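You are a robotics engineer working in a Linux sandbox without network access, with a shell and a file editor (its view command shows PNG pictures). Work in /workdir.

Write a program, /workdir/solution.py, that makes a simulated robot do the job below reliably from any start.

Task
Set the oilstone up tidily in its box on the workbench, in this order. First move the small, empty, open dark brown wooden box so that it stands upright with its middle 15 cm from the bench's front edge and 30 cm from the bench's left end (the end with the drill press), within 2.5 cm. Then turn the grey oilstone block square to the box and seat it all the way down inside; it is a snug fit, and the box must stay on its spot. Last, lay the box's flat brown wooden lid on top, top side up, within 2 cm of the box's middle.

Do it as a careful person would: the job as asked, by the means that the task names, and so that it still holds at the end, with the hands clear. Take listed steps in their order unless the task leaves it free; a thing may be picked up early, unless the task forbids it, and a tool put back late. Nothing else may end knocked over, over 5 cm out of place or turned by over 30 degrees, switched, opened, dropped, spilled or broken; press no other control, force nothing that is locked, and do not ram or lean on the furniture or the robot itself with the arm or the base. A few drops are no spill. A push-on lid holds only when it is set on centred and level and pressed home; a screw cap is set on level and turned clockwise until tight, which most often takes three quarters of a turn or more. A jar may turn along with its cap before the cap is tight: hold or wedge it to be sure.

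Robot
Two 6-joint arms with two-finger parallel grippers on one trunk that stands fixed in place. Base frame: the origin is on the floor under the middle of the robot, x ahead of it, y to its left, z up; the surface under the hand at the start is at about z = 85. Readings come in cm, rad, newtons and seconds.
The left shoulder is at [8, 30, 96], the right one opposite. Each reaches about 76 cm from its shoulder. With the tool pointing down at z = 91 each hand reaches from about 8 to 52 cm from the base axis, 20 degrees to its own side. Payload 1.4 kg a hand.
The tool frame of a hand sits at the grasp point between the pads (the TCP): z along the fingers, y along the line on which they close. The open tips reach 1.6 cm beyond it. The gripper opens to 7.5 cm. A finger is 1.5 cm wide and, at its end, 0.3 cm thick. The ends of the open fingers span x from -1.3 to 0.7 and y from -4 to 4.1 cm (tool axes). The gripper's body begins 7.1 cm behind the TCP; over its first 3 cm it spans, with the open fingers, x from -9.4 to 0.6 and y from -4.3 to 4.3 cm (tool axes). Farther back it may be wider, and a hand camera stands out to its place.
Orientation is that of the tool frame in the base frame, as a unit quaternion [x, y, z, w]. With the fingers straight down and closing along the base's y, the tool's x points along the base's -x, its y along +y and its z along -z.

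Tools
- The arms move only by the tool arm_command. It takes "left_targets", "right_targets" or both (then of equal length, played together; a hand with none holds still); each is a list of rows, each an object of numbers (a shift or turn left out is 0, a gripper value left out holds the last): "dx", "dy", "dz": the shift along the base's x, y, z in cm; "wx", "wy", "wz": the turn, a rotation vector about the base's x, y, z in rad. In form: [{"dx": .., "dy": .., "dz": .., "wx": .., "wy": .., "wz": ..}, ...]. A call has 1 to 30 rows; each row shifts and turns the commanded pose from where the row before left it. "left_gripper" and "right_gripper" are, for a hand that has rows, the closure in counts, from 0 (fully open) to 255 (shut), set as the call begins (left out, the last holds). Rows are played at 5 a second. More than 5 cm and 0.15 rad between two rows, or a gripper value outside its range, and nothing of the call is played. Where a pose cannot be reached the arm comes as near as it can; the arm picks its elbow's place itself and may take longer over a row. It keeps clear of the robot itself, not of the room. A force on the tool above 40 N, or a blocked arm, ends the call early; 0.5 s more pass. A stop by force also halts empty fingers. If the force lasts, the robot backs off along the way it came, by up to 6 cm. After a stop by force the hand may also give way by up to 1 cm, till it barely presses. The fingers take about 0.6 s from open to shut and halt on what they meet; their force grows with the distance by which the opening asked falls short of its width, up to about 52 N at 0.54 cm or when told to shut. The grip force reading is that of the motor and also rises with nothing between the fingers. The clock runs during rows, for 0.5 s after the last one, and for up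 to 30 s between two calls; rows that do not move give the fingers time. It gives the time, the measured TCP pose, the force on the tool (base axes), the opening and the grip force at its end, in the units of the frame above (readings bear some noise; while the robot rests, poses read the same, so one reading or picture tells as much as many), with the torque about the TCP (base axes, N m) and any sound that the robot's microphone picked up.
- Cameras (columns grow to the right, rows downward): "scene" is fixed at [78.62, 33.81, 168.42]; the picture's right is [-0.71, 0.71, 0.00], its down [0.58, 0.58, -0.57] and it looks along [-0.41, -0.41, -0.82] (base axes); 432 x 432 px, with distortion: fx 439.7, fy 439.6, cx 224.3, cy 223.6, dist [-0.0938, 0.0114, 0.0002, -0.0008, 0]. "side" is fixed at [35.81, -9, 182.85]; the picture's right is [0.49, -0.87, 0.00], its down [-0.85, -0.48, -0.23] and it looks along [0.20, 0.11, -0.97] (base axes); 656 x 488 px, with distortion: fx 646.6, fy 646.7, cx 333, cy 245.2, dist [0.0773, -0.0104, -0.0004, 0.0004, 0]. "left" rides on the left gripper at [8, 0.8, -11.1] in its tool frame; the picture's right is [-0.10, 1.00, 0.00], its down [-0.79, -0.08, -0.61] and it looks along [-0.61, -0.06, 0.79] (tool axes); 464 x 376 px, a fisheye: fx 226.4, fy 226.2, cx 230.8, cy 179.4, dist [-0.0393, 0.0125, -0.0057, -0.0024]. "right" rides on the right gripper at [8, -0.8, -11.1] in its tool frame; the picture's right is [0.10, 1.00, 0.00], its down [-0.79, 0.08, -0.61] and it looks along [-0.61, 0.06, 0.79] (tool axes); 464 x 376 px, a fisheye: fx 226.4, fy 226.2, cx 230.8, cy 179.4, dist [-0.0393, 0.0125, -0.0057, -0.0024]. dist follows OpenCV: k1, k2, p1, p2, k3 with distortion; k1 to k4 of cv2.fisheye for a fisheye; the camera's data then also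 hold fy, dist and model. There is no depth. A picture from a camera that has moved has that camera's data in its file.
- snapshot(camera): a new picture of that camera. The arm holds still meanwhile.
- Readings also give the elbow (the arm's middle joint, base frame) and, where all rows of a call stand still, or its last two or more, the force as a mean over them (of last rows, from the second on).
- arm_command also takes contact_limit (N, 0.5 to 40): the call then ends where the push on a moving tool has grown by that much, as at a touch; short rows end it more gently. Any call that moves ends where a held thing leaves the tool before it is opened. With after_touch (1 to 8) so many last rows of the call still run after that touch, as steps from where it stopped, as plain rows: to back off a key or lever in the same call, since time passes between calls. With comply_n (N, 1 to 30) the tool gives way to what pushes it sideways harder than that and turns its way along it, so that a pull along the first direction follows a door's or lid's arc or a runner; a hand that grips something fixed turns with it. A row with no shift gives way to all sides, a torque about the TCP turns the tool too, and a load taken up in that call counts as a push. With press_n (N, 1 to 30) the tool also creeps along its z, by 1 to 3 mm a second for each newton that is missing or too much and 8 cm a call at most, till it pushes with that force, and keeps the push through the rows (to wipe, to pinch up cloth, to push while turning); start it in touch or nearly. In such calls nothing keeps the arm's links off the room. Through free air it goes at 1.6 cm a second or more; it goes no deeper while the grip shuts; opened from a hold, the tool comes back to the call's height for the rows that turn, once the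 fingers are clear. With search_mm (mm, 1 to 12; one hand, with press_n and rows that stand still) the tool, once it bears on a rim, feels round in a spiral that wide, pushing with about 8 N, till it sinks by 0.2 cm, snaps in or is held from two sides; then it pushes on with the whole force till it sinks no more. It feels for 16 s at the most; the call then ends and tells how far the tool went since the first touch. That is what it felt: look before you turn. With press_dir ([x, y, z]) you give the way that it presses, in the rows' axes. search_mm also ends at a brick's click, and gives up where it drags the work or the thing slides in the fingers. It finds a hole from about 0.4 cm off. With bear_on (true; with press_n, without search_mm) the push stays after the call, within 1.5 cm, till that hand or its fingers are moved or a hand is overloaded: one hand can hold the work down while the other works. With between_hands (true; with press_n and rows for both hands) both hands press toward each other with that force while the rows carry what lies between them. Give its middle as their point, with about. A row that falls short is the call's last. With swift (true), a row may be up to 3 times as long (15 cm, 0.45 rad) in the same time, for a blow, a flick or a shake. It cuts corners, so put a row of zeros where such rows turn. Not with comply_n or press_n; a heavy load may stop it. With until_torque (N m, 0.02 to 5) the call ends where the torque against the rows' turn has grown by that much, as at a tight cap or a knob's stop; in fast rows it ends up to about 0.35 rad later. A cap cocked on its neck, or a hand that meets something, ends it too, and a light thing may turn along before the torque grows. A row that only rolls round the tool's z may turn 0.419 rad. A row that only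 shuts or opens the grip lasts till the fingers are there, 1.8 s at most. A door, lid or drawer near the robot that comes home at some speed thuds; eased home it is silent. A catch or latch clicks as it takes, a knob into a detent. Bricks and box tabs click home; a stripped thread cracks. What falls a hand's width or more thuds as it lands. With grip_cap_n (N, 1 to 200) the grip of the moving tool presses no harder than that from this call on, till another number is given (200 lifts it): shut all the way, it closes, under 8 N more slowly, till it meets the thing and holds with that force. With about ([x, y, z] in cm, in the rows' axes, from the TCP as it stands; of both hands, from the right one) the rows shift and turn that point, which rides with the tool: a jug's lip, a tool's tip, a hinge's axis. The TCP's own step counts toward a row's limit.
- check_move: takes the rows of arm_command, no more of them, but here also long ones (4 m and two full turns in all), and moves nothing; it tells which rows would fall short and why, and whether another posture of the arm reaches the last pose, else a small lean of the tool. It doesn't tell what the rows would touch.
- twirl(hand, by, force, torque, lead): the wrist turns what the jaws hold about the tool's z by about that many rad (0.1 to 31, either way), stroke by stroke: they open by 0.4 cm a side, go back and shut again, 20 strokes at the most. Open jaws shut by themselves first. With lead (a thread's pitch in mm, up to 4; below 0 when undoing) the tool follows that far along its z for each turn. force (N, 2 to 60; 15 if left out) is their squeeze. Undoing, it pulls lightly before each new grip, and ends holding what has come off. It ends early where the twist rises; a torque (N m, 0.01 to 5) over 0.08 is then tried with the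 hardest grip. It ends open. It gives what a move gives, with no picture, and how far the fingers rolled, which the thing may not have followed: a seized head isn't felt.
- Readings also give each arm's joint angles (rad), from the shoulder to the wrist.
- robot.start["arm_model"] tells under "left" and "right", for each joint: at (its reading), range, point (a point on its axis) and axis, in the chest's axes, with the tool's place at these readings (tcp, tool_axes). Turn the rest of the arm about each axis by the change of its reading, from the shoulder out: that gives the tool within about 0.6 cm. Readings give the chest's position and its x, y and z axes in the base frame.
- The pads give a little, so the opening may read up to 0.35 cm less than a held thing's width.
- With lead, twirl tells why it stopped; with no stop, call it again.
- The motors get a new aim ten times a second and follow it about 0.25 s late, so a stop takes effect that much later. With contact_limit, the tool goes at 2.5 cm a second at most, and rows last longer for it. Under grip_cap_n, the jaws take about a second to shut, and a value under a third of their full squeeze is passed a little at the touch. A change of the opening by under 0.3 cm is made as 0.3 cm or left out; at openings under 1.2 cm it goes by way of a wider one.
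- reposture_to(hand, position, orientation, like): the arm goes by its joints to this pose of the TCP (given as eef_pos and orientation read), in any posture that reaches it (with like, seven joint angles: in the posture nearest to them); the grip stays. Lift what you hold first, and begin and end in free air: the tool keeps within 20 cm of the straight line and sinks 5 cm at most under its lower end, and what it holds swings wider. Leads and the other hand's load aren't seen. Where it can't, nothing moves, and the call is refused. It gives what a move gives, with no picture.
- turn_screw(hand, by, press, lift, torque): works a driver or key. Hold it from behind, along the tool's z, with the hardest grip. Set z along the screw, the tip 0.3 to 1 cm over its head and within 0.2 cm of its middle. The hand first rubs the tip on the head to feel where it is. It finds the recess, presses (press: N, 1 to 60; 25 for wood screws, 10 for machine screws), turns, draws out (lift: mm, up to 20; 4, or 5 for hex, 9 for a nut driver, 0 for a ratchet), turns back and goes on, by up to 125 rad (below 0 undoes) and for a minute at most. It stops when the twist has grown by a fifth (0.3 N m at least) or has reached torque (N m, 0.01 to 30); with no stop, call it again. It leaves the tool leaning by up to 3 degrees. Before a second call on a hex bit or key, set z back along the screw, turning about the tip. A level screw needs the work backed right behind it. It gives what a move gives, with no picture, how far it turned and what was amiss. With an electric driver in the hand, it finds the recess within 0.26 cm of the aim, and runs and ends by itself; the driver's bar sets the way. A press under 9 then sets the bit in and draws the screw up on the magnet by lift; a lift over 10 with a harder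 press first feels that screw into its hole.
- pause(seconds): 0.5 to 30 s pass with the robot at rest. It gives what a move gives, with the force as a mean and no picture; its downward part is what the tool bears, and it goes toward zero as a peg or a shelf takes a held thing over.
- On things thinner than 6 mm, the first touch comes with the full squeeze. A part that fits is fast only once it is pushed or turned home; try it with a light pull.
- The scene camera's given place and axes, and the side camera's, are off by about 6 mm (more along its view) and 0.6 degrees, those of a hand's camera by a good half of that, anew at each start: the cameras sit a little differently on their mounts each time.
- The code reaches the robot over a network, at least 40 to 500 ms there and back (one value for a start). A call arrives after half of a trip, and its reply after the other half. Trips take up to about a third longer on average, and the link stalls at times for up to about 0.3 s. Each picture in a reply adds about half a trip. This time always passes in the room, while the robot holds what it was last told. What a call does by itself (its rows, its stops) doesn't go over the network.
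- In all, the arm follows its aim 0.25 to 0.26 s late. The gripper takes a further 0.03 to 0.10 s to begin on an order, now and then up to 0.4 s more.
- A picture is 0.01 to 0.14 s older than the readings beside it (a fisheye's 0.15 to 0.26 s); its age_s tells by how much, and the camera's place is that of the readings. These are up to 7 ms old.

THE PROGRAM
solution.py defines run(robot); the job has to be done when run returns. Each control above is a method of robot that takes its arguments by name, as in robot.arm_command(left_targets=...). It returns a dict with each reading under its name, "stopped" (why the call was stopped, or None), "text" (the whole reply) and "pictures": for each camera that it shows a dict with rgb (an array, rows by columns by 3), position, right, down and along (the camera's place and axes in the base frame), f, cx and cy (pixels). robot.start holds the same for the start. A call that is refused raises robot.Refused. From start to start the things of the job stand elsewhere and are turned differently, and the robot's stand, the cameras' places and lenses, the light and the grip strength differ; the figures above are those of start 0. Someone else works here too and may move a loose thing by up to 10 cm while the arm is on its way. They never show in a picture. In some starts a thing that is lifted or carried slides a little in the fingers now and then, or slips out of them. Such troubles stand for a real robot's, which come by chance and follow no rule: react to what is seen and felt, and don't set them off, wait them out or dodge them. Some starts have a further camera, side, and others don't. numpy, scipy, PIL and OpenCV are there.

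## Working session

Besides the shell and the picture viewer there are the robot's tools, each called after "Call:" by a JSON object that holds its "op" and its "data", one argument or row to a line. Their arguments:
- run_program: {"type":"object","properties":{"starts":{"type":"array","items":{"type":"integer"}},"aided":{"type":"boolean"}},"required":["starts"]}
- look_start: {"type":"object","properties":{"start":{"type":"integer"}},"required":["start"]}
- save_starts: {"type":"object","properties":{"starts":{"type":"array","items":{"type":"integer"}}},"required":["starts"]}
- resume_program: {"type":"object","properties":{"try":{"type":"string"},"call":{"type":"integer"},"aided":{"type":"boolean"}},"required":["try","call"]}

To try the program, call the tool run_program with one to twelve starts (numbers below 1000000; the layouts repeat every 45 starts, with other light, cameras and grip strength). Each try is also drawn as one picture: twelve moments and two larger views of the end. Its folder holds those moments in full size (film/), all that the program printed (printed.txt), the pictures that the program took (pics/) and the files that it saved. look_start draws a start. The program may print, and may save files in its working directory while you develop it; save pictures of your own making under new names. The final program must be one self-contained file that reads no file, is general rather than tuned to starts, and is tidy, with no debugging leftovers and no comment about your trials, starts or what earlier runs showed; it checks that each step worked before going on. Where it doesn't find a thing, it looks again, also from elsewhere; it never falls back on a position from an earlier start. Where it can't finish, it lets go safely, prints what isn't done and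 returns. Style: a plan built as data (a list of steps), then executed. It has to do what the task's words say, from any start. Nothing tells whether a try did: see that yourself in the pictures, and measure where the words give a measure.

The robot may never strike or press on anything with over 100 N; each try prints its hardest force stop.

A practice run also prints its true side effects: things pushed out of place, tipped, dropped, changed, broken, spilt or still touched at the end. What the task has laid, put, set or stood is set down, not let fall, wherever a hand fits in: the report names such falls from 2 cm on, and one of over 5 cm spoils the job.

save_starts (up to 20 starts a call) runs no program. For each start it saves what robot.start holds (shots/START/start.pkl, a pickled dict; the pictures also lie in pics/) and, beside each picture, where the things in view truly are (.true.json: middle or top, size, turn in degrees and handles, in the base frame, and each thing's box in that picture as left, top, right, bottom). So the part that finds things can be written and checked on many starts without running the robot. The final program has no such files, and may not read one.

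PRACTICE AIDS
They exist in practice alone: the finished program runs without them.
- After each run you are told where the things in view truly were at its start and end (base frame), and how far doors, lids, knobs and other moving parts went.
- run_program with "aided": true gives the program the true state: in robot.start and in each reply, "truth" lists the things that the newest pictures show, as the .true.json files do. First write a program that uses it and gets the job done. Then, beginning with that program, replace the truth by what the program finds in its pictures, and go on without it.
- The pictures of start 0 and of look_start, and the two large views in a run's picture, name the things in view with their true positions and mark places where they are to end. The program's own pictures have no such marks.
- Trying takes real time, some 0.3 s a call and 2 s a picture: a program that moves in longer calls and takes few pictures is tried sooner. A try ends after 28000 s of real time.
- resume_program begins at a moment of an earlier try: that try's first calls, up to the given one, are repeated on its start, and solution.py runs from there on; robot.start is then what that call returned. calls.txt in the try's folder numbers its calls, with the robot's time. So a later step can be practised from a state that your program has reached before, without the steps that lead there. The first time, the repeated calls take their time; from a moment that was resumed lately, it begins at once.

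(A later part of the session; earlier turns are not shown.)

```bash
cd /workdir && cat src/e_arm.py src/f_plan.py
```

```text
# ---------------------------------------------------------------- the arms

Held = namedtuple("Held", "kind pose score")
TINY = 0.01 * DEG
STILL = np.zeros(6)
JOINT_PLAY = np.array([0.003, 0.013, 0.005, 0.005, 0.005, 0.004])


def tool_axes(heading, tilt):
    """The orientation of a hand whose fingers lean from straight down toward the heading."""
    return rotation(heading * UP) @ rotation((0, np.pi - tilt, 0))


def forward_of(tool):
    """The level direction in which a hand faces, away from its camera."""
    ahead = np.cross(tool.R[:, 1], UP)
    return ahead / np.linalg.norm(ahead)


def short_of(tool, back, up):
    return tool.moved(up * UP - back * forward_of(tool))


def size_of(motion, lever):
    """The length of a motion's shift, or of its turn at that lever if this is more."""
    return max(np.linalg.norm(motion[:3]), lever * np.linalg.norm(motion[3:]))


def in_steps(motion, count):
    count = int(np.clip(np.ceil(count), 1, 27))
    return [motion / count] * count


class Arm:
    """One arm, and what its camera has taught about how far the hand truly is from where it is read."""

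    def __init__(self, robot, hand):
        self.robot, self.hand = robot, hand
        self.offset, self.slant, self.doubt, self.leeway = np.zeros(3), np.eye(3), 2.0, 4.2
        self.held, self.sag, self.lost_reach, self.mishaps = None, np.zeros(6), 0.0, []
        self._measure_links(robot.start["arm_model"][hand], robot.start["chest position"])
        self._read(robot.start)
        self.aim = self.reading
        self.parking = Pose((21.0, 1.1 * self.base[1], BENCH_Z + 15), tool_axes(0, 0))
        view = View(robot.start["pictures"][hand])
        self.mount = self.given_mount = self.reading.inverse() @ view.pose
        self.mount_score = 0.5
        self._find_mount(view)

    @property
    def pose(self):
        return Pose(self.reading.p + self.offset, self.slant @ self.reading.R)

    @property
    def load(self):
        """The pose of the part in the fingers."""
        return self.pose @ self.held.pose

    # reach

    def _measure_links(self, model, chest):
        self.base, shoulder, _, elbow, knuckle, pivot, roll = np.array(model["point"]) + chest
        tool = Pose(np.add(model["tcp"], chest), np.transpose(model["tool_axes"]))
        wrist = roll + tool.R[:, 2] * ((pivot - roll) @ tool.R[:, 2])
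        self.wrist, self.wrist_link = tool.inverse().apply(wrist), distance(wrist, knuckle)
        self.shoulder = np.array([distance(shoulder[:2], self.base[:2]), shoulder[2]])
        self.length = distance(shoulder, elbow) + distance(elbow, knuckle)
        self.turning = np.any(model["axis"], axis=1)
        self.hinges = np.add(model["point"], chest)[self.turning], np.array(model["axis"])[self.turning]
        self.zeros = np.array(model["at"])[self.turning]

    def _jacobian(self):
        link, columns = Pose(), []
        for point, axis, angle in zip(*self.hinges, self.joints - self.zeros):
            columns.append(np.r_[np.cross(link.R @ axis, self.reading.p - link.apply(point)), link.R @ axis])
            turn = rotation(axis * angle)
            link = link @ Pose(point - turn @ point, turn)
        return np.transpose(columns)

    def slack(self, tool):
        """How much farther the arm could stretch with its hand at this pose."""
        wrist = tool.apply(self.wrist)
        radius = distance(wrist[:2], self.base[:2])
        along = np.array([tool.R[:2, 2] @ (wrist - self.base)[:2] / radius, tool.R[2, 2]])
        knuckle = (radius, wrist[2]) - self.wrist_link * along / np.linalg.norm(along)
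        return self.length - distance(knuckle, self.shoulder)

    def homeward(self, tool):
        """The level direction from the hand to the shoulder."""
        return (self.base - tool.p) * (1, 1, 0) / distance(self.base[:2], tool.xy)

    def within_reach(self, tool, slack):
        """The pose drawn toward the shoulder as far as it takes to leave the arm that much slack."""
        poses = (tool.moved(pull * self.homeward(tool)) for pull in np.arange(0, 25, 0.2))
        return next((pose for pose in poses if self.slack(pose) >= slack), tool)

    def twist(self, tool):
        """The angle between the way the hand faces and the way from the shoulder to it."""
        return np.arccos(np.clip(-forward_of(tool) @ self.homeward(tool), -1, 1))

    # moving

    def _read(self, reply):
        axes = Rotation.from_quat(reply[self.hand + "_orientation"]).as_matrix()
        self.reading = Pose(reply[self.hand + "_eef_pos"], axes)
        self.joints = np.array(reply[self.hand + "_joint angles"])[self.turning]
        self.opening = reply[self.hand + "_opening"]

    def _command(self, motions, **options):
        rows = [dict(zip(("dx", "dy", "dz", "wx", "wy", "wz"), map(float, motion))) for motion in motions]
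        reply = self.robot.arm_command(**{self.hand + "_targets": rows}, **options)
        self._read(reply)
        for motion in motions:
            self.aim = self.reading if reply["stopped"] else self.aim.moved(motion[:3], motion[3:])
        if self.held and self.opening < min(SIZE[self.held.kind][:2]) - 0.8:
            kind, self.held = self.held.kind, None
            raise Setback(f"the {kind} has left the fingers")
        if reply["stopped"]:
            raise Setback(f"the {self.hand} arm was stopped: {reply['stopped']}")

    def _lag(self):
        """How far each joint is behind its aim, beyond its steady sag."""
        return np.linalg.pinv(self._jacobian()) @ self.reading.way_to(self.aim) - self.sag

    def _strain(self):
        """How far the aim lies beyond something that holds the hand back."""
        lag = self._lag()
        return np.linalg.norm(self._jacobian()[:3] @ (lag - np.clip(lag, -JOINT_PLAY, JOINT_PLAY)))

    def nudge(self, motion, stride=1.0):
        """Shift and turn the arm's aim, by about stride cm a row.

        Friction holds a joint until its aim leads by the joint's play. The first two rows take that play up.
        A large lag in free air means that the arm has given up part of its aim.
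        """
        if self.pose.p[2] > BENCH_Z + 8 and np.abs(self._lag() + self.sag).max() > 0.08:
            self.aim, self.sag = self.reading, np.zeros(6)
        jacobian, before = self._jacobian(), self.joints
        rates = np.linalg.pinv(jacobian) @ motion
        way = np.sign(rates) * (np.abs(rates) > 0.002)
        take_up = jacobian @ (way * np.clip(JOINT_PLAY - way * self._lag(), 0, 0.04))
        self.doubt = min(self.doubt + 0.05 * size_of(motion, 20), 2.0)
        self._command(in_steps(take_up, 2) + in_steps(motion, size_of(motion, 20) / stride) + [STILL])
        went = self.joints - before
        self.sag += 0.5 * np.clip(self._lag() - np.sign(went) * JOINT_PLAY, -0.01, 0.01) * (np.abs(went) > 0.003)

    def relax(self):
        """Bring the aim back to where the hand is, so that it presses on nothing."""
        motion = self.aim.way_to(self.reading) + self._jacobian() @ self.sag
        self._command(in_steps(motion, size_of(motion, 20) / 0.5) + [STILL])

    def go(self, target, stride=1.0, within=None):
        """Move straight to a pose. With within, correct what is missed until the hand is about that near."""
        wanted = Pose(target.p - self.offset, self.slant.T @ target.R)
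        goal = self.within_reach(wanted, 0.5)
        self.nudge(self.reading.way_to(goal), stride)
        if within is None:
            return
        for patience in (1.0, 1.4, 1.8):
            if size_of(self.reading.way_to(goal), 8) < patience * within or self._strain() > 3:
                break
            self.nudge(self.reading.way_to(goal), stride)
        if size_of(self.reading.way_to(goal), 8) > 1.8 * within + 1 or distance(goal.p, wanted.p) > 4 * within:
            self.mishaps.append(target)
            self.relax()
            raise Setback(f"the {self.hand} hand does not get where it should")

    def rise(self, height):
        """Go up, and a little toward the shoulder, until the hand is at least that high over the bench."""
        missing = BENCH_Z + height - self.pose.p[2]
        if missing > 0:
            above = self.pose.moved((missing + 1) * (UP + 0.4 * self.homeward(self.pose)))
            self.go(self.within_reach(above, 1.5), stride=2.0, within=1.5)

    def park(self):
        if distance(self.reading.p, self.parking.p) > 5:
            self.rise(10)
            self.offset, self.slant = np.zeros(3), np.eye(3)
            self.go(self.parking, stride=2.8, within=3.0)

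    def lower_onto(self, level=BENCH_Z):
        """Take the held part down in short steps to about that level, until the hand no longer follows."""
        start, gap, sag, push = self.pose, self.load.p[2] - level, self.sag.copy(), 0.0
        while start.p[2] - self.pose.p[2] < gap + 2.2:
            before = self.pose.p
            self.nudge(np.r_[0.5 * (start.xy - before[:2]), -0.4, 0, 0, 0], stride=0.3)
            sunk, self.sag = before[2] - self.pose.p[2], sag.copy()
            push = push + 0.4 - sunk if sunk < 0.2 else 0.0
            if push > np.clip(gap - (start.p[2] - self.pose.p[2]), 0.3, 1.5):
                return
        raise Setback("nothing is felt under the hand")

    def open(self):
        self.held = None
        self._command([STILL] * 4, **{self.hand + "_gripper": 0})

    def shut(self):
        self._command([STILL] * 4, **{self.hand + "_gripper": 255})

    def hold(self, kind, part):
        """Take note of the part that the fingers have shut on, and so have centred and squared between them."""
        inside = self.pose.inverse() @ part
        axis = np.argmax(np.abs(inside.R[1]))
        squared = rotation(np.cross(inside.R[:, axis], (0, np.sign(inside.R[1, axis]), 0))) @ inside.R
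        self.held = Held(kind, Pose(inside.p * (1, 0, 1), squared), None)

    def bring(self, pose, **options):
        """Move the held part to a pose."""
        self.go(pose @ self.held.pose.inverse(), **options)

    # seeing

    def _find_mount(self, view):
        """The open fingers show where the camera truly sits on the hand."""
        tool = view.pose @ self.given_mount.inverse()
        spread = spread_of(0.4, 0.4, TINY, TINY) + swing_about(tool, view.pose.p, 0.35 * DEG)
        ray = (view.pose.p - tool.p) / distance(view.pose.p, tool.p)
        guesses = [(tool.moved(step * ray), spread) for step in np.linspace(-1.2, 1.2, 9)]
        fit = search(view, open_fingers_wire(self.opening), guesses, 1.0)
        if fit.score > self.mount_score:
            self.mount, self.mount_score = fit.pose.inverse() @ view.pose, fit.score

    def _follow_load(self, view):
        """Check how the held part lies in the fingers: it can slide along the pads and swing between them."""
        wire, load, axes = WIRES[self.held.kind], self.load, np.kron(np.eye(2), self.pose.R)

        def spread(slide, swing):
            return axes @ np.diag(np.square([slide, 0.1, slide, 0.7 * DEG, swing, 0.7 * DEG])) @ axes.T

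        if self.held.score is None:
            fit = search(view, wire, [(load, spread(0.15, 1 * DEG))], 0.4)
        else:
            fit = refine(view, wire, load, spread(0.03, 0.2 * DEG), widths=(0.9, 0.7))
            if fit.score > 0.7 * self.held.score:
                return
        for swings in ((0,), (-8 * DEG, 8 * DEG)):
            if fit.score < 0.75 * (self.held.score or 0.6):
                guesses = [(load.moved(step * view.pose.R[:, 2], swing * self.pose.R[:, 1]), spread(0.4, 3 * DEG))
                           for step, swing in product((0, -0.6, 0.6), swings)]
                slid = search(view, wire, guesses, 1.2)
                fit = slid if slid.score > fit.score + 0.12 else fit
        if fit.score > 0.4:
            self.held = Held(self.held.kind, self.pose.inverse() @ fit.pose, fit.score)

    def _place(self, view):
        view.pose = self.pose @ self.mount
        view.covers = [(self.pose, solid) for solid in gripper_solids(self.opening)]

    def look(self):
        """A picture from the hand's camera, placed where that is believed to be."""
        view = View(self.robot.snapshot(camera=self.hand)["pictures"][self.hand])
        self.reading = view.pose @ self.given_mount.inverse()
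        if self.opening > OPENING - 0.2 and self.mount_score < 0.75:
            self._find_mount(view)
        self._place(view)
        if self.held:
            self._follow_load(view)
            view.covers += covers_of(self.held.kind, self.load, 0.1)
        return view

    def locate(self, view, kind, believed):
        """The fit that the picture gives for a part that is believed to be at a pose, or None."""
        doubt, ray = self.doubt, (believed.p - view.pose.p) / distance(believed.p, view.pose.p)
        spread = spread_of(doubt, 0.75 * doubt, TINY, 4 * DEG * doubt)
        spread += swing_about(believed, self.pose.p, 2 * DEG * doubt)
        steps = np.linspace(-doubt, doubt, 1 + 2 * int(np.ceil(1.5 * doubt)))
        guesses = [(believed.moved(1.5 * far * ray, 4 * DEG * turn * UP), spread)
                   for far, turn in product(steps, steps)]
        fit = max(best_fits(view, WIRES[kind], guesses, 2.25 * doubt),
                  key=lambda fit: fit.score - 0.015 * (distance(fit.pose.p, believed.p) / doubt) ** 2)
        return fit if fit.score > (0.38 if kind == "box" else 0.45) else None

    def sight(self, view, kind, believed):
        """Correct the hand's pose by where a part is seen. Gives the part's pose, turned as it is seen to be.

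        Gives None if the part is not there, or so far off that it must have been moved.
        """
        fit, tcp = self.locate(view, kind, believed), self.pose.p
        if fit is None:
            return None
        seen = fit.pose
        upright = rotation(np.cross(seen.R[:, 2], believed.R[:, 2]))
        offset = self.offset + believed.p - tcp - upright @ (seen.p - tcp)
        if np.linalg.norm((offset + 0.5 * UP) * (1, 1, 1.4)) > self.leeway:
            self.leeway += 0.15
            return None
        self.offset, self.slant, self.doubt = offset, upright @ self.slant, 0.3
        self.lost_reach = max(self.slack(self.pose) - self.slack(self.reading), 0)
        self._place(view)
        return believed.spun(Pose(R=believed.R.T @ upright @ seen.R).yaw)


# ---------------------------------------------------------------- choosing grips

Move = namedtuple("Move", "cost arm grip target")
TIP_HEIGHT = {"box": 1.25, "filled": 1.0, "closed": 0.4, "stone": 1.35, "lid": 0.2}
HOVER = (4, 8)
TILTS = np.arange(10, 71, 5) * DEG
CAMERA_POINTS, CAMERA_RADIUS = [(8.0, 1.5, -11.1), (8.0, -1.5, -11.1)], 2.0
FINGER_POINTS = [(x, side * y, z) for side in (1, -1) for x, y, z in
                 ((0.7, 2.8, 1.6), (0.7, 4.0, 1.6), (-0.6, 4.0, 1.6), (0.7, 4.4, -1.0), (-2.2, 4.2, -0.6),
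                  (0.7, 5.3, -3.5))]
ENTRY_LEAN = 8 * DEG
RIM = SIZE["box"][2]


def grips_on(kind):
    """The ways to hold a part, each a cost of its own and a pose of the hand in the part's frame."""
    for quarter, tilt, unusual in product(range(4), TILTS, (False, True)):
        if kind == "stone":
            cost, tips, back = ((tilt - 20 * DEG) / (14 * DEG)) ** 2 + 6 * unusual, 0.5 * unusual, 0
        else:
            cost = ((tilt - 15 * DEG) / (25 * DEG)) ** 2 + 2.25 * unusual + 0.2 * (quarter % 2 == 0)
            tips, back = 0, 1.5 * unusual
        height = TIP_HEIGHT[kind] + tips + 1.6 * np.cos(tilt) + 0.7 * np.sin(tilt)
        yield cost, short_of(Pose(height * UP, tool_axes(quarter * np.pi / 2, tilt)), 0.9 * np.sin(tilt) + back, 0)


GRIPS = {kind: list(grips_on(kind)) for kind in TIP_HEIGHT}


def room_around(points, others):
    """How far each point is from the nearest of the other parts."""
    room = np.full(len(points), 20.0)
    for kind, pose in others:
        half = np.array(SIZE[kind]) / 2
        outside = np.abs((points - pose.p) @ pose.R - half * UP) - half
        room = np.minimum(room, np.linalg.norm(np.maximum(outside, 0), axis=1) + np.minimum(outside.max(1), 0))
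    return room


def room_for_hand(tool, others):
    room = room_around(tool.apply(CAMERA_POINTS + FINGER_POINTS), others)
    return min(room[:2].min() - CAMERA_RADIUS, room[2:].min())


def room_for_part(kind, pose, others):
    shares = np.linspace(-0.5, 0.5, 5)
    return room_around(pose.apply(np.array(list(product(shares, shares, [0.05]))) * SIZE[kind]), others).min()


def effort(arm, tool, others):
    """How awkward a pose of the hand is, by the arm's reach and by the room around the fingers and the camera."""
    twist, headroom = arm.twist(tool), tool.apply(CAMERA_POINTS)[:, 2].min() - CAMERA_RADIUS - BENCH_Z
    if twist > 80 * DEG or headroom < 0.3:
        return np.inf
    slack = min(arm.slack(tool), arm.slack(short_of(tool, *HOVER)) + 0.5)
    if slack < 1.0:
        return np.inf
    stretch = 0.4 * max(4.5 + arm.lost_reach - slack, 0) ** 2 + 2 * max(2.2 + arm.lost_reach - slack, 0) ** 2
    cramp = max(1.3 - min(room_for_hand(tool, others), headroom), 0)
    failures = sum(size_of(tool.way_to(pose), 30) < 10 for pose in arm.mishaps)
    return (twist / (50 * DEG)) ** 2 + stretch + 8 * cramp ** 2 + 2 * failures ** 2


def best_move(arms, kind, source, near_source, targets, near_target):
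    """The easiest way for one hand to take a part from source to one of the targets, each a cost and a pose."""
    best = Move(np.inf, None, None, None)
    for arm, (own, grip) in product(arms, GRIPS[kind]):
        picking = own + effort(arm, source @ grip, near_source) if own < best.cost else np.inf
        for extra, target in targets:
            if picking + extra < best.cost:
                cost = picking + extra + effort(arm, target @ grip, near_target)
                if cost < best.cost:
                    best = Move(cost, arm, grip, target)
    return best


def far_corner(base, box):
    """The signs, along the box's own axes, of its corner that is farthest from an arm's base."""
    return np.where((box.p - base) @ box.R < 0, -1.0, 1.0) * (1, 1, 0)


def leaning(kind, box, toward, beyond, height, lean):
    """The stone or the lid leaning toward a corner or a wall of the box, which is given by signs along its axes.

    Its lowest point is height over the rim, and that far beyond where it will be once it is seated.
    """
    half, axes = toward * SIZE[kind] / 2, rotation(lean * np.cross(UP, toward))
    return box @ Pose(half + beyond * toward + (RIM + height) * UP - axes @ half, axes)


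def both_ways(pose):
    return [pose, pose.spun(np.pi)]


def way_into(arms, kind, source, box, others):
    """The easiest move that takes the stone into the box or the lid onto it."""
    moves = []
    for arm in arms:
        beyond, lean = (0.1, ENTRY_LEAN) if kind == "stone" else (0, 0)
        targets = [(0, leaning(kind, way, far_corner(arm.base, way), beyond, 0, lean)) for way in both_ways(box)]
        moves.append(best_move([arm], kind, source, others + [("filled", box)], targets, others))
    return min(moves, key=lambda move: move.cost)
```

```bash
cd /workdir && cat src/g_bench.py
```

```text
# ---------------------------------------------------------------- what is where

Report = namedtuple("Report", "camera weight parts front corner")
Sighting = namedtuple("Sighting", "report score xy yaw")
LOOSE = {"box": ("stone", "lid"), "filled": ("lid",), "closed": ()}
WITH = {"stone": "filled", "lid": "closed"}
SEAT = {"stone": WALL, "lid": RIM}


class Bench:
    """The bench's front left corner, and the parts as last seen: the box (empty, filled or closed) and loose ones."""

    def __init__(self):
        self.box_kind, self.next_kind, self.parts = "box", None, {}
        self.corner = self.inward = None
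        self.biases, self.not_seen = {}, []

    @property
    def box(self):
        return self.parts[self.box_kind]

    @property
    def kinds(self):
        return (self.box_kind, *LOOSE[self.box_kind])

    @property
    def spot(self):
        return self.point(FROM_FRONT, FROM_LEFT)

    def point(self, from_front, from_left):
        return self.corner + from_front * self.inward + from_left * self.inward[::-1] * (1, -1)

    def others(self, *kinds):
        return [(kind, pose) for kind, pose in self.parts.items() if kind not in kinds]

    def becomes(self, box_kind):
        box, self.box_kind, self.next_kind = self.box, box_kind, None
        self.parts = {kind: pose for kind, pose in self.parts.items() if kind in LOOSE[box_kind]} | {box_kind: box}

    def report(self, camera, view):
        """What one picture shows. A hand's camera counts for little, as its pose is known less well."""
        overhead = Overhead(view)
        weight, spread = (0.1, spread_of(2, 1.5, 3 * DEG, 10 * DEG)) if camera in HANDS else (
            1.0, spread_of(2, 0.15, 0.5 * DEG, 10 * DEG))
        front = overhead.front_edge() if self.corner is None else None
        corner = None if front is None else overhead.corner(*front)
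        kinds = self.kinds + ((self.next_kind,) if self.next_kind else ())
        parts = [(kind, fit.pose, fit.score * self._trust(kind, fit.pose))
                 for kind, fit in overhead.candidates(kinds, spread)]
        return Report(camera, weight, parts, front, corner)

    def _trust(self, kind, pose):
        """Less for each time that a hand has looked for that kind of part there in vain."""
        return 0.8 ** sum(kind == sought and distance(pose.xy, xy) < 2.5 for sought, xy in self.not_seen)

    def update(self, reports, witnesses):
        """Merge the reports and tell what is missing. The corner is found once so many witnesses agree on it."""
        changed = best_supported(reports, self.next_kind)
        if support(changed) > support(best_supported(reports, self.box_kind)):
            self.parts[self.box_kind] = self._merge(self.next_kind, changed)
            self.not_seen.append((self.next_kind, self.box.xy))
            raise Setback("the box needs another look")
        found = {}
        for kind in self.kinds:
            sightings = best_supported(reports, kind, [pose.xy for pose in found.values()])
            if sightings:
                found[kind] = self._merge(kind, sightings)
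        self.parts.update(found)
        if self.corner is None:
            self._settle_corner(reports, witnesses)
        return [kind for kind in self.kinds if kind not in found] + ["bench's corner"] * (self.corner is None)

    def _mean(self, places):
        """The mean of places, each paired with its report, less what each camera is known to be off by."""
        return np.average([xy - self.biases.get(report.camera, 0) for report, xy in places], 0,
                          [report.weight for report, _ in places])

    def _merge(self, kind, sightings):
        fixed = {seen.report.camera: seen.xy for seen in sightings if seen.report.camera not in HANDS}
        if kind == self.box_kind and len(fixed) > 1:
            self.biases = {camera: xy - np.mean(list(fixed.values()), 0) for camera, xy in fixed.items()}
        xy, known = self._mean([(seen.report, seen.xy) for seen in sightings]), self.parts.get(kind)
        yaw = max(sightings, key=lambda seen: seen.report.weight * seen.score).yaw
        if known and distance(known.xy, xy) < 3.5 and abs(wrap(yaw - known.yaw, np.pi / 2)) < 10 * DEG:
            yaw = known.yaw + wrap(yaw - known.yaw, np.pi / 2)
        return Pose.flat(*xy, yaw)

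    def _settle_corner(self, reports, witnesses):
        corners = [(report, report.corner) for report in reports if report.corner is not None]
        groups = [[(report, xy) for report, xy in corners if distance(xy, centre) < 4] for _, centre in corners]
        agreed = max(groups, key=len, default=[])
        if len(agreed) >= witnesses:
            fronts = [report for report in reports if report.front is not None]
            fronts = [report for report in fronts if abs((report.front[0] - agreed[0][1]) @ report.front[1]) < 4]
            inward = sum(report.weight * report.front[1] for report in fronts)
            self.inward, corner = inward / np.linalg.norm(inward), self._mean(agreed)
            front = self._mean([(report, report.front[0]) for report in fronts])
            self.corner = corner + self.inward * ((front - corner) @ self.inward)


def support(sightings):
    return sum(seen.report.weight * seen.score for seen in sightings)


def best_supported(reports, kind, taken=()):
    """The sightings, one a report, of the place not yet taken where the reports most agree on that kind of part."""
    sightings = [Sighting(report, score, pose.xy, pose.yaw) for report in reports for seen, pose, score in report.parts
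                 if seen == kind and all(distance(pose.xy, xy) > 4 for xy in taken)]
    sightings.sort(key=lambda seen: seen.score)
    groups = [{id(seen.report): seen for seen in sightings if distance(seen.xy, centre.xy) < 3.5}.values()
              for centre in sightings]
    return list(max(groups, key=support, default=[]))


def looks_like(overhead, kind, pose):
    """Whether a top at this pose has the stone's grey or the lid's brown, as the case may be."""
    return (overhead.top_tints(kind, pose)[2] < -0.125) == (kind == "stone")


def sits_right(kind, pose, box):
    inside = box.inverse() @ pose
    aside, height = np.linalg.norm(inside.xy), inside.p[2] - SEAT[kind]
    if kind == "stone":
        return aside < 0.5 and abs(height) < 0.35 and inside.lean < 7 * DEG
    return aside < 1.35 and abs(height - 0.2) < 0.7 and inside.lean < 12 * DEG


def is_askew(pose):
    return pose.p[2] > BENCH_Z + 0.7 or pose.lean > 12 * DEG


def box_under(view, lid):
    """Where the box stands under a lid that lies on it, as seen from its foot."""
    below, spread = Pose.flat(*lid.xy, lid.yaw, lid.p[2] - RIM - 0.25), spread_of(0.7, 0.4, 1.5 * DEG, 4 * DEG)
    guesses = [(below.moved((x, y, 0), turn * DEG * UP), spread)
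               for x, y, turn in product((-2, -1, 0, 1, 2), (-2, -1, 0, 1, 2), (-10, 0, 10))]
    box = search(view.covered(covers_of("lid", lid, 0.05)), WIRES["walls"], guesses, 0.9).pose
    ray = box.p - view.pose.p
    return box.moved(ray * (below.p[2] - box.p[2]) / ray[2])


def is_seated(view, kind, whole):
    """Whether a hand's camera sees the stone or the lid in its seat, given the fit of the box together with it."""
    box, seat = whole.pose, whole.pose @ Pose(SEAT[kind] * UP)
    spread = spread_of(0.1 if kind == "stone" else 0.5, 0.3, 2 * DEG, 3 * DEG)
    part = search(view.covered(covers_of("box", box)), WIRES[kind], [(seat, spread)], 0.6)
    if part.score < 0.5 or not looks_like(Overhead(view), kind, part.pose):
        return False
    if kind == "stone":
        return whole.score > 0.56 and sits_right(kind, part.pose, box)
    return sits_right(kind, part.pose, box_under(view, part.pose))


def can_rest(kind, pose, box):
    """Whether a part at this pose touches the bench or the box without sinking into either."""
    edges, box_edges = (at.apply(WIRES[name].points.reshape(-1, 3)) for name, at in ((kind, pose), ("box", box)))
    gap = min(edges[:, 2].min() - BENCH_Z, room_around(box_edges, [(kind, pose)]).min())
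    return -0.45 < gap < 0.7


def part_near(views, kind, box):
    """The pose of the stone or the lid, lying anyhow in, on or next to the box, that all views agree on, or None."""
    wire, views = WIRES[kind], [view.covered(covers_of("box", box)) for view in views]
    leans = [np.zeros(3)] + [lean * DEG * rotation(way * np.pi / 4 * UP)[0] for lean in (14, 28) for way in range(8)]
    turns = [box.spun(yaw * DEG).R @ rotation(lean) for yaw in range(0, 180, 15) for lean in leans]
    rim, underside, found = box.p + RIM * UP, Pose(-SIZE[kind][2] / 2 * UP), []
    for view, far in product(views, np.arange(-4.5, 4.6, 1.5)):
        middle = rim + far * (rim - view.pose.p) / distance(rim, view.pose.p)
        guesses = [(Pose(middle, turn) @ underside, spread_of(1, 1, 8 * DEG, 8 * DEG)) for turn in turns]
        for fit in best_fits(view, wire, guesses, 5.5, keep=5):
            if fit.score > 0.45:
                scores = []
                for other in views * 2:
                    fit = refine(other, wire, fit.pose, fit.spread + spread_of(0.15, 0.15, 1.5 * DEG, 1.5 * DEG))
                    scores.append(fit.score)
                found += [(np.mean(scores[len(views):]), fit.pose)] * bool(can_rest(kind, fit.pose, box))
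    overhead = Overhead(views[0])
    found = [(score, pose) for score, pose in found if score > 0.55 and looks_like(overhead, kind, pose)]
    return max(found, key=lambda item: item[0], default=(0, None))[1]
```

```bash
cd /workdir && cat src/h_job.py
```

```text
# ---------------------------------------------------------------- the job

Check = namedtuple("Check", "kind arm")
EASY = 9.0
LOOKOUTS = [(0, Pose((42, 36, BENCH_Z + 14), tool_axes(0, 0))),
            (0, Pose((40, 20, BENCH_Z + 18), tool_axes(0, 25 * DEG))),
            (1, Pose((40, -22, BENCH_Z + 18), tool_axes(0, 25 * DEG))),
            (1, Pose((40, -8, BENCH_Z + 16), tool_axes(30 * DEG, 25 * DEG)))]


class Job:
    def __init__(self, robot):
        self.robot, self.bench = robot, Bench()
        self.arms = [Arm(robot, hand) for hand in HANDS]
        self.cameras = [name for name in ("scene", "side") if name in robot.start["pictures"]]
        self.check, self.refuge, self.placings = None, None, 0

    # looking

    def survey(self):
        """Find everything with the fixed cameras, and look from the hands for what they miss."""
        for arm in self.arms:
            arm.park()
        reports = [self.bench.report(name, View(self.robot.snapshot(camera=name)["pictures"][name]))
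                   for name in self.cameras]
        for index, lookout in LOOKOUTS:
            if not self.bench.update(reports, witnesses=2):
                return
            arm = self.arms[index]
            self.approach(arm, lookout)
            reports.append(self.bench.report(arm.hand, arm.look()))
        missing = self.bench.update(reports, witnesses=1)
        if missing:
            raise Setback("not found: " + ", ".join(missing))

    def find(self, arm, kind):
        bench = self.bench
        view = arm.look().covered(covers_of(bench.box_kind, bench.box) if kind != bench.box_kind else [])
        pose = arm.sight(view, kind, bench.parts[kind])
        if pose is None:
            bench.not_seen.append((kind, bench.parts[kind].xy))
            arm.mishaps.append(arm.pose)
            raise Setback(f"the {kind} is not where it was")
        bench.parts[kind] = pose

    def check_box(self):
        """See where the stone or the lid has ended up after it was taken to the box. If it lies askew, take it away.

        If the box is not there, the next survey also looks for it with the part in its seat.
        """
        (kind, arm), bench, views = self.check, self.bench, []
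        heading = np.arctan2(*(bench.box.xy - arm.base[:2])[::-1])
        for turn in (0, 30 * DEG, -30 * DEG):
            above = Pose(bench.box.p + 10 * UP, tool_axes(heading + turn, 35 * DEG))
            self.approach(arm, arm.within_reach(short_of(above, 2, 0), 2.5 + arm.lost_reach))
            view = arm.look()
            whole = arm.locate(view, WITH[kind], bench.box)
            if whole and distance(whole.pose.p, bench.box.p) < 2.4 and is_seated(view, kind, whole):
                return self.confirm(kind)
            views += [view] if arm.sight(view, "walls", bench.box) else []
        bench.next_kind = WITH[kind] if len(views) < 2 else None
        pose = None if bench.next_kind else part_near(views, kind, bench.box)
        if pose and sits_right(kind, pose, bench.box):
            self.confirm(kind)
        elif pose and is_askew(pose):
            bench.parts[kind] = pose
            self.transfer(kind, self.put_aside(kind, lambda place: 0))

    def confirm(self, kind):
        self.check = None
        self.bench.becomes(WITH[kind])

    # handling

    def approach(self, arm, tool):
        for other in self.arms:
            if other is not arm:
                other.park()
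        if distance(arm.pose.xy, tool.xy) > 4:
            arm.rise(10)
        arm.go(tool, stride=2.8, within=1.0)

    def pick(self, kind, move):
        arm, grip, parts = move.arm, move.grip, self.bench.parts
        self.approach(arm, short_of(parts[kind] @ grip, *HOVER))
        self.find(arm, kind)
        for back, up, within in ((2, 4, 0.6), (1, 2.2, 0.4)):
            arm.go(short_of(parts[kind] @ grip, back, up), within=within)
            self.find(arm, kind)
        arm.go(parts[kind] @ grip, stride=0.6, within=0.22)
        arm.shut()
        short, long, _ = SIZE[kind]
        if not short - 0.5 < arm.opening < long + 0.3:
            raise Setback(f"the fingers have missed the {kind}")
        askew = is_askew(parts[kind])
        if (arm.opening < short + 0.1) != (abs(grip.R[0, 1]) > 0.5):
            parts[kind] = parts[kind].spun(np.pi / 2)
            if not askew:
                raise Setback(f"the {kind} lies the other way round")
        arm.hold(kind, parts[kind])
        self.refuge = move.target if askew else parts[kind]
        arm.go(short_of(arm.pose, 0.5, 3.2 if askew else 2.5), within=0.7)
        arm.look()

    def carry(self, arm, target):
        """Take the held part over to a pose, no higher than the parts on the way call for."""
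        kind, start, grip = arm.held.kind, arm.load, arm.held.pose.inverse()
        others, legs = self.bench.others(kind), int(np.ceil(distance(start.p, target.p) / 8))
        line = [start.toward(target, share) for share in np.linspace(0, 1, 4 * legs + 1)]
        for height in np.arange(2.4, 4.9, 0.4):
            path = [at.raised(BENCH_Z + height - at.p[2]) for at in line]
            if all(min(room_for_part(kind, at, others), room_for_hand(at @ grip, others)) > 1.6 for at in path):
                break
        if path[0].p[2] > start.p[2] + 0.5:
            arm.bring(path[0], within=0.5)
        for pose in (path[4::4] if path[-1].p[2] > target.p[2] + 1 else path[4:-1:4]) + [target]:
            arm.bring(pose, stride=1.6)

    def set_down(self, arm, place):
        kind = arm.held.kind
        self.carry(arm, short_of_by(arm, place, 1.0, 2.4))
        arm.look()
        arm.bring(short_of_by(arm, place, 0.3, 1.0), within=0.3)
        arm.lower_onto(place.p[2])
        self.bench.parts[kind] = Pose.flat(*arm.load.xy, arm.load.yaw)
        self.withdraw(arm)

    def withdraw(self, arm):
        arm.relax()
        arm.open()
        arm.go(short_of(arm.pose, 0.5, 3), within=1.0)
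        arm.go(short_of(arm.pose, 2.5, 3.5), stride=2.0)

    def transfer(self, kind, move):
        if move.arm is None:
            raise Setback(f"the {kind} is out of reach")
        self.pick(kind, move)
        self.set_down(move.arm, move.target)

    def put_aside(self, kind, onward):
        """The best move of a part to a free place. The function onward tells how awkward it is to go on from there.

        A part that lies askew may need so flat a hand that it has to be set down on its far edge.
        """
        bench, others = self.bench, self.bench.others(kind)
        keep_free = others + [("box", Pose.flat(*bench.spot, 0))] * (kind != bench.box_kind)
        places = [Pose.flat(*bench.point(depth, along), 0) for depth in (6.5, 13) for along in np.arange(12, 62, 6)]
        places = [place for place in places if room_for_part(kind, place, keep_free) > 3]
        places.sort(key=lambda place: distance(place.xy, bench.spot) + distance(place.xy, bench.parts[kind].xy)
                    + 1.5 * (place.xy @ bench.inward) + 0.5 * abs(place.p[1]))
        poses = [place.spun(yaw) for place in places[:5] for yaw in np.arange(0, 180, 22.5) * DEG]
        costs = [onward(pose) for pose in poses]
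        targets = [(cost, way) for cost, pose in zip(costs, poses) for way in both_ways(pose)]
        if is_askew(bench.parts[kind]):
            targets += [(cost + 2, way.moved(1.1 * UP, (0, 20 * DEG, 0))) for cost, way in targets]
        return best_move(self.arms, kind, bench.parts[kind], others, targets, others)

    def fetch(self, kind):
        """Bring the stone or the lid next to the box, where it does not hide it, and find the box. Gives the arm.

        If one hand cannot both take the part and fit it, the part is only moved to a handier place.
        """
        bench, others = self.bench, self.bench.others(kind, self.bench.box_kind)
        move = way_into(self.arms, kind, bench.parts[kind], bench.box, others)
        if move.cost > EASY:
            relay = self.put_aside(kind, lambda pose: way_into(self.arms, kind, pose, bench.box, others).cost)
            if relay.cost + 3 < move.cost or move.arm is None:
                return self.transfer(kind, relay)
        self.pick(kind, move)
        arm, grip = move.arm, move.arm.held.pose.inverse()
        box = min(both_ways(bench.box), key=lambda way: abs(wrap(way.yaw - move.target.yaw)))
        bench.parts[bench.box_kind] = box
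        self.check, ahead = Check(kind, arm), forward_of(box @ grip)
        stops = [box.moved(3.9 * UP + side * np.cross(UP, ahead) - back * ahead)
                 for side, back in product((8, -8), (0, 1.5, 3))]
        self.carry(arm, min(stops, key=lambda stop: min(effort(arm, stop @ grip, others), 20)
                            + 0.5 * distance(stop.p, arm.load.p) + 2 * distance(stop.p, box.p)))
        self.find(arm, bench.box_kind)
        if arm.load.p[2] < BENCH_Z + 3.8:
            arm.go(arm.pose.raised(BENCH_Z + 4.1 - arm.load.p[2]), within=0.4)
        return arm

    def put_back(self, arm):
        arm.relax()
        if arm.load.p[2] < BENCH_Z + 3.9 and distance(arm.load.xy, self.refuge.xy) > 2:
            arm.go(arm.pose.raised(BENCH_Z + 4.2 - arm.load.p[2]), within=0.5)
        self.set_down(arm, self.refuge)

    def let_go(self):
        """After a setback, put back what a hand still holds, or else set it down on the spot, and open the hand."""
        for arm in self.arms:
            for action in (self.put_back, Arm.lower_onto):
                with suppress(Setback):
                    if arm.held:
                        action(arm)
            if arm.opening < OPENING - 0.3:
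                self.withdraw(arm)

    def give_up(self):
        for action in [self.let_go] + [arm.park for arm in self.arms]:
            with suppress(Setback, self.robot.Refused):
                action()

    # the steps

    def box_is_placed(self):
        tolerance = {"box": 1.0 + 0.2 * min(self.placings, 4), "filled": 1.6, "closed": 2.0}[self.bench.box_kind]
        return distance(self.bench.box.xy, self.bench.spot) < tolerance

    def place_box(self):
        """Put the box on its spot, turned so that the stone and the lid will be easy to fit."""
        bench, kind = self.bench, self.bench.box_kind
        others, targets = bench.others(kind), []
        for yaw in np.arange(0, 180, 10) * DEG:
            box = Pose.flat(*bench.spot, yaw)
            if room_for_part(kind, box, others) > 1.0:
                later = [way_into(self.arms, part, pose, box, []).cost for part, pose in others]
                targets += [(np.minimum(later, EASY + 3).sum(), way) for way in both_ways(box)]
        if not targets:
            nearest = min(others, key=lambda other: distance(other[1].xy, bench.spot))[0]
            return self.transfer(nearest, self.put_aside(nearest, lambda pose: 0))
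        least = min(cost for cost, _ in targets)
        targets = [(cost - least, way) for cost, way in targets]
        move = best_move(self.arms, kind, bench.box, others, targets, others)
        if move.cost > EASY:
            relay = self.put_aside(kind, lambda pose: best_move(self.arms, kind, pose, others, targets, others).cost)
            if relay.cost + 3 < move.cost:
                return self.transfer(kind, relay)
        self.transfer(kind, move)
        self.placings += 1

    def stone_is_seated(self):
        return self.bench.box_kind != "box"

    def seat_stone(self):
        """Dip one corner of the stone into the box and push it into the box's corner, which squares the two."""
        arm, bench = self.fetch("stone"), self.bench
        if not arm:
            return
        corner = far_corner(arm.base, bench.box)
        for beyond, height, within in ((-1.5, 1.2, 0.5), (-0.7, 0.5, 0.25)):
            arm.bring(leaning("stone", bench.box, corner, beyond, height, ENTRY_LEAN), within=within)
            self.find(arm, "box")
        arm.bring(leaning("stone", bench.box, corner, -0.5, -0.4, ENTRY_LEAN), stride=0.4, within=0.2)
        for beyond, height, lean in ((0.4, -0.5, ENTRY_LEAN), (0.45, -1.2, 7 * DEG), (0.4, -1.1, 0)):
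            arm.bring(leaning("stone", bench.box, corner, beyond, height, lean), stride=0.35)
        if arm.load.p[2] > BENCH_Z + RIM - 0.6:
            raise Setback("the stone has caught on the rim")
        arm.bring(short_of_by(arm, Pose.flat(*bench.spot, bench.box.yaw), 0.3, RIM - 1.1), stride=0.4)
        arm.lower_onto(BENCH_Z + RIM - TIP_HEIGHT["stone"])
        bench.parts["box"] = Pose.flat(*arm.load.xy, arm.load.yaw)
        self.withdraw(arm)

    def lid_is_on(self):
        return self.bench.box_kind == "closed"

    def lay_lid(self):
        """Centre the hollow lid just over the stone by sight, and let it down with its near edge first."""
        arm, bench = self.fetch("lid"), self.bench
        if not arm:
            return
        near = np.round(-forward_of(bench.box @ arm.held.pose.inverse()) @ bench.box.R)
        arm.bring(short_of_by(arm, bench.box, 0.6, 4.2), within=0.4)
        for attempt in range(8):
            self.find(arm, "filled")
            hover = leaning("lid", bench.box, near, 0.15, 0.65, 3 * DEG)
            if size_of(arm.load.way_to(hover) * (1, 1, 0.4, 1, 1, 1), 4) < max(0.13, 0.03 * attempt):
                break
            arm.bring(hover, stride=0.4)
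        arm.lower_onto(BENCH_Z + RIM + 0.2)
        self.withdraw(arm)


def short_of_by(arm, place, back, up):
    """A pose for the held part that is so far above a place and short of it, as the hand faces."""
    return place.moved(up * UP - back * forward_of(place @ arm.held.pose.inverse()))


Step = namedtuple("Step", "name is_done do")
PLAN = [
    Step("put the box on its spot", Job.box_is_placed, Job.place_box),
    Step("seat the stone in the box", Job.stone_is_seated, Job.seat_stone),
    Step("lay the lid on top", Job.lid_is_on, Job.lay_lid),
]
ROUNDS = 16


def run(robot):
    """Each round looks at the bench afresh and carries out the first step of the plan that is not seen to be done."""
    job, undone = Job(robot), PLAN
    for rounds_left in reversed(range(ROUNDS)):
        try:
            job.let_go()
            if job.check:
                job.check_box()
            job.survey()
            undone = [step for step in PLAN if not step.is_done(job)]
            if not undone:
                print("The oilstone is set up in its box.")
                return
            if rounds_left:
                undone[0].do(job)
        except (Setback, robot.Refused) as trouble:
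            print("Setback:", trouble)
    job.give_up()
    print("Not done:", "; ".join(step.name for step in undone))
```

```bash
cd /workdir && cat dev/z_dev.py dev/fault_drop.py && cat edit.py nt.sh ns.sh ev.py && ls runs | tail -30
```

```text
# ================= DEV ONLY
import pickle, time, os, traceback
np.set_printoptions(precision=2, suppress=True, linewidth=200)
LOG, NOTE, EV = [], [], []
TN = {'box': 'oilstone box', 'filled': 'oilstone box', 'closed': 'oilstone box', 'stone': 'oilstone', 'lid': 'oilstone box lid'}
TRUTH = {}
def note(*a):
    NOTE.append(f'[{len(LOG) - 1}] ' + ' '.join(str(x) for x in a))
def tr_str():
    return ' '.join(f"{k}:{TRUTH[TN[k]]['centre']},{TRUTH[TN[k]]['yaw']:.0f},t{TRUTH[TN[k]].get('tilt')}" for k in ('box', 'stone', 'lid') if TN[k] in TRUTH)
def ps(p):
    return f'{p.p} y{p.yaw / DEG:.1f} l{p.lean / DEG:.1f}'
class Proxy:
    def __init__(s, robot, old=None, upto=0):
        s.r, s.old, s.upto = robot, old, upto
        s.start = old[0][2] if old else robot.start
        s.Refused = robot.Refused
        LOG.append(('start', {}, s.start)); s._t(s.start)
    def _t(s, r):
        for t in r.get('truth') or []:
            if 'centre' in t: TRUTH[t['name']] = t
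    def __getattr__(s, name):
        def call(**k):
            if s.old and len(LOG) <= s.upto:
                n, kk, r = s.old[len(LOG)]
                assert n == name, (len(LOG), n, name)
            else:
                r = getattr(s.r, name)(**k)
            LOG.append((name, k, r)); s._t(r); s.t0 = time.process_time()
            if name == 'arm_command':
                h = 'left' if 'left_targets' in k else 'right'
                rows = k[h + '_targets']; tot = np.array([sum(x.get(c, 0) for x in rows[2 if len(rows) > 3 else 0:]) for c in ('dx', 'dy', 'dz', 'wx', 'wy', 'wz')])
                note('  cmd', h[0], tot[:3], (tot[3:] / DEG).round(1), k.get(h + '_gripper', ''), '->', r[h + '_eef_pos'], 'F', r[h + '_contact_force'], 'op', r[h + '_opening'], r['stopped'] or '', 't', r['clock'])
            elif name == 'snapshot':
                note('  snap', k['camera'], tr_str() if r.get('truth') else '')
            return r
        return call
def hook(owner, name, after=None, before=None):
    f = owner[name] if isinstance(owner, dict) else getattr(owner, name)
    def g(*a, **k):
        if before: before(*a, **k)
        r = f(*a, **k)
        if after: after(r, *a, **k)
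        return r
    if isinstance(owner, dict): owner[name] = g
    else: setattr(owner, name, g)
LAST = {}
def _a_search(r, view, wire, *a, **k):
    LAST['fit'] = r; LAST['wire'] = wire
hook(globals(), 'search', _a_search); hook(globals(), 'refine', _a_search)
def _a_bf(r, *a, **k): LAST['fits'] = r
hook(globals(), 'best_fits', _a_bf)
def _a_locate(r, arm, view, kind, believed):
    LAST['fit'] = max(LAST['fits'], key=lambda f: (f is r, f.score))
hook(Arm, 'locate', _a_locate)
def _b_sight(arm, view, *a, **k): LAST['vp'] = view.pose; LAST['cov'] = list(view.covers)
def _a_sight(r, arm, view, kind, believed, *a, **k):
    f = LAST['fit']
    note('SIGHT', arm.hand, kind, f'sc {f.score:.2f} d', f.pose.p - believed.p, 'rot', (rotvec(f.pose.R @ believed.R.T) / DEG).round(1), 'off', arm.offset, 'slant', (rotvec(arm.slant) / DEG).round(1))
    EV.append((len(LOG) - 1, kind, (LAST['vp'].p, LAST['vp'].R), (f.pose.p, f.pose.R), f.score, [((p.p, p.R), tuple(s)) for p, s in LAST['cov']]))
hook(Arm, 'sight', _a_sight, _b_sight)
NEAR = []
def _b_near(views, kind, box): NEAR.append((len(LOG) - 1, kind, [((v.pose.p, v.pose.R), [((p.p, p.R), tuple(s)) for p, s in v.covers], v.rgb.sum()) for v in views], (box.p, box.R))); LAST['t'] = time.process_time()
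def _a_near(r, views, kind, box):
    note('NEAR', kind, 'None' if r is None else f'{ps(r)} mid {r.apply([0, 0, SIZE[kind][2] / 2])} ok {sits_right(kind, r, box)}', f"cpu {time.process_time() - LAST['t']:.1f}")
hook(globals(), 'part_near', _a_near, _b_near)
def _b_seated(view, kind, whole): LAST['parts'] = []; LAST['under'] = None
hook(globals(), 'search', lambda r, *a, **k: LAST.get('parts', []).append(r))
hook(globals(), 'box_under', lambda r, *a: LAST.update(under=r))
def _a_seated(r, view, kind, whole):
    box = whole.pose; f = LAST['parts'][0]; u = LAST['under']
    note('SEATED', kind, r, f"whole {whole.score:.2f} part {f.score:.2f}", ps(box.inverse() @ f.pose), f"far {distance(box.p, LAST['job'].bench.box.p):.1f}", 'tint', Overhead(view).top_tints(kind, f.pose), '' if u is None else f"under {LAST['parts'][-1].score:.2f} {f.pose.p - u.p} l{(u.inverse() @ f.pose).lean / DEG:.0f}")
    EV.append((len(LOG) - 1, kind, (view.pose.p, view.pose.R), (f.pose.p, f.pose.R), f.score, [((p.p, p.R), tuple(s)) for p, s in view.covers + covers_of('box', box)]))
hook(Job, '__init__', lambda r, job, robot: LAST.update(job=job))
hook(globals(), 'is_seated', _a_seated, _b_seated)
def _a_report(r, bench, camera, view):
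    note('REPORT', camera, 'front', None if r.front is None else np.ravel(r.front), 'corner', r.corner, *[f'{k} {p.xy.round(1)} {p.yaw / DEG:.0f} {sc:.2f};' for k, p, sc in r.parts])
hook(Bench, 'report', _a_report)
def _b_lower(arm, level=BENCH_Z): note('LOWER gap', round(arm.load.p[2] - level, 2)); LAST['z'] = arm.pose.p.copy()
def _a_lower(r, arm, *a): note('LOWERED', arm.pose.p - LAST['z'], 'load', ps(arm.load))
hook(Arm, 'lower_onto', _a_lower, _b_lower)
def _b_load(arm, view): LAST['held'] = arm.held.pose
def _a_load(r, arm, view):
    f = LAST['fit']; o = LAST['held']
    note('LOAD', arm.held.kind, f'sc {f.score:.2f} d', arm.held.pose.p - o.p, 'rot', (rotvec(arm.held.pose.R @ o.R.T) / DEG).round(1), 'at', ps(arm.load))
    EV.append((len(LOG) - 1, arm.held.kind, (view.pose.p, view.pose.R), (f.pose.p, f.pose.R), f.score, [((p.p, p.R), tuple(s)) for p, s in view.covers]))
hook(Arm, '_follow_load', _a_load, _b_load)
def _b_pick(job, kind, move):
    tool = job.bench.parts[kind] @ move.grip
    note('PICK', kind, move.arm.hand, f'cost {move.cost:.1f} tilt {180 - tool.lean / DEG:.0f} twist {move.arm.twist(tool) / DEG:.0f} slack {move.arm.slack(tool):.1f} -> twist {move.arm.twist(move.target @ move.grip) / DEG:.0f} slack {move.arm.slack(move.target @ move.grip):.1f} lost {move.arm.lost_reach:.1f}', ps(move.target))
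hook(Job, 'pick', None, _b_pick)
def _a_survey(r, job, *a, **k):
    note('SURVEY spot', job.bench.spot, *[f'{k}: {ps(p)}' for k, p in job.bench.parts.items()])
hook(Job, 'survey', _a_survey)
def _a_go(r, arm, target, *a, **k):
    if k.get('within'): note('   miss', target.p - arm.pose.p, (rotvec(target.R @ arm.pose.R.T) / DEG).round(1))
hook(Arm, 'go', _a_go)
def _sb_init(s, *a):
    Exception.__init__(s, *a); note('SETBACK', *a)
Setback.__init__ = _sb_init
_run = run
def run(robot):
    old, upto = None, 0
    if RESUME:
        best = []
        for f, n in RESUME:
            log = pickle.load(open('/workdir/runs/' + f + '/log.pkl', 'rb'))['log']
            best.append((sum(distance(log[n][2][h + '_eef_pos'], robot.start[h + '_eef_pos']) for h in HANDS), f, n, log))
        d, f, upto, old = min(best, key=lambda b: b[0]); print('resumes', f, upto, round(d, 2))
    try:
        _run(Proxy(robot, old, upto))
    except Exception:
        note(traceback.format_exc()); print(traceback.format_exc()[-400:])
    finally:
        pickle.dump({'log': LOG, 'ev': EV, 'near': NEAR}, open('log.pkl', 'wb'))
        open('notes.txt', 'w').write('\n'.join(NOTE) + '\n')
        print('calls', len(LOG))
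FAULT = dict(drops={'stone': 1, 'lid': 1}, p=0.45, near=2.5, noside=0.5, shift={'stone': (0.3, 2.0), 'lid': (1.5, 3.3)}, seed=1)
_pinit = Proxy.__init__
def _pi(s, robot, old=None, upto=0):
    _pinit(s, robot, old, upto)
    LAST['rng'] = np.random.default_rng(int(abs(sum(s.start['left_eef_pos']) * 1000 + sum(s.start['pictures']['scene']['position']) * 100)) + FAULT.get('seed', 0))
    if LAST['rng'].random() < FAULT['noside']:
        s.start['pictures'].pop('side', None); print('(no side camera)')
Proxy.__init__ = _pi
def _drop(arm, *a, **k):
    job, rng = LAST['job'], LAST['rng']
    if arm.held and FAULT['drops'].get(arm.held.kind) and job.check and distance(arm.load.xy, job.bench.box.xy) < FAULT['near'] and arm.load.p[2] > BENCH_Z + 3.2 and rng.random() < FAULT['p']:
        kind = arm.held.kind; FAULT['drops'][kind] -= 1
        a = rng.uniform(0, 7); to = job.bench.box.xy + rng.uniform(*FAULT['shift'][kind]) * np.array([np.cos(a), np.sin(a)])
        arm.go(arm.pose.moved(np.r_[to - arm.load.xy, max(0, BENCH_Z + 4.0 - arm.load.p[2])]))
        rel = job.bench.box.inverse() @ arm.load
        print('(dropped', kind, rel.p.round(1), ')'); note('FAULT drop', kind, ps(rel))
        arm.robot.arm_command(**{arm.hand + '_targets': [dict(dx=0, dy=0, dz=0, wx=0, wy=0, wz=0)] * 4, arm.hand + '_gripper': 0})
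        arm.held, arm.opening = None, 0.0
        raise Setback(f"the {kind} has left the fingers")
hook(Arm, 'nudge', None, _drop)
def sub(f,a,b):
    f='src/'+f+'.py' if '/' not in f and '.' not in f else f
    s=open(f).read()
    assert s.count(a)==1,(f,a,s.count(a))
    open(f,'w').write(s.replace(a,b))
def between(f,a,b,new):
    f='src/'+f+'.py' if '/' not in f and '.' not in f else f
    s=open(f).read()
    assert s.count(a)==1,(f,a,s.count(a))
    i=s.index(a); j=len(s) if b is None else s.index(b,i)
    open(f,'w').write(s[:i]+new+s[j:])
#!/bin/bash
# nt.sh run from to : compact notes
awk -v a=${2:-0} -v b=${3:-9999} '{n=substr($1,2)+0; if(n>=a&&n<=b) print}' runs/$1/notes.txt | sed -E 's/ F \[[^]]*\]//; s/ t [0-9.]+$//; s/  +/ /g; s/\[ /[/g; s/ \]/]/g; s/, /,/g' | cut -c1-170
#!/bin/bash
# ns.sh run from to : very compact notes
./nt.sh $1 $2 $3 | grep -v -e ' cmd ' -e miss -e REPORT -e LOAD -e LOWER ${4:+-e "$4"} | cut -c1-150 | awk '/snap/{s=$0; sub(/^[^ ]* snap [a-z]* /,"",s); if(s==p) next; p=s} {print}'
# ev.py run_folder call call ... : overlay of logged fits
import sys,pickle,glob
from dbg import *
exec(''.join(open(f).read() for f in sorted(glob.glob('src/[a-f]_*.py'))))
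D=pickle.load(open(sys.argv[1]+'/log.pkl','rb')); L=D['log']
calls=[int(a) for a in sys.argv[2:] if a.isdigit()] or [i for i,l in enumerate(L) if l[0]=='snapshot' and l[1]['camera'] in HANDS]
raw='raw' in sys.argv; ims=[]
for c in calls:
    pic=L[c][2]['pictures'][L[c][1]['camera']]; v=View(pic); evs=[e for e in D['ev'] if e[0]==c]; items=[]; cen=(230,230)
    if evs: v.pose=Pose(*evs[0][2])
    im=None
    for e in evs:
        items.append((WIRES[e[1]],Pose(*e[3]),{'stone':(0,255,0),'lid':(255,255,0)}.get(e[1],(0,200,255))))
    if evs:
        v.covers=[(Pose(*p),Solid(*s)) for p,s in evs[0][5]]; cen=np.mean([v.project(p.p+[0,0,1.3])[0] for _,p,_ in items],0)
    else: cen=(230,170)
    ims.append(overlay(v,[] if raw else items,centre=cen,size=(210,170),zoom=2 if len(calls)>6 else 3,text=f'{c} '+' '.join(f'{e[1]} {e[4]:.2f}' for e in evs)))
sheet(ims,'v/a.png',cols=3 if len(calls)>4 else 2)
016_start5
017_start3
018_start1
019_start5
020_start3
021_start1
022_start6
023_start10
023_start12
023_start13
023_start14
023_start16
023_start18
024_start13
024_start16
024_start18
024_start19
024_start20
024_start21
mock_beside
mock_blind
mock_boxmoved
mock_filledmoved
mock_gone
mock_lidlean
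mock_lidoff
mock_noside
mock_perch
mock_perch2
mock_plain
```

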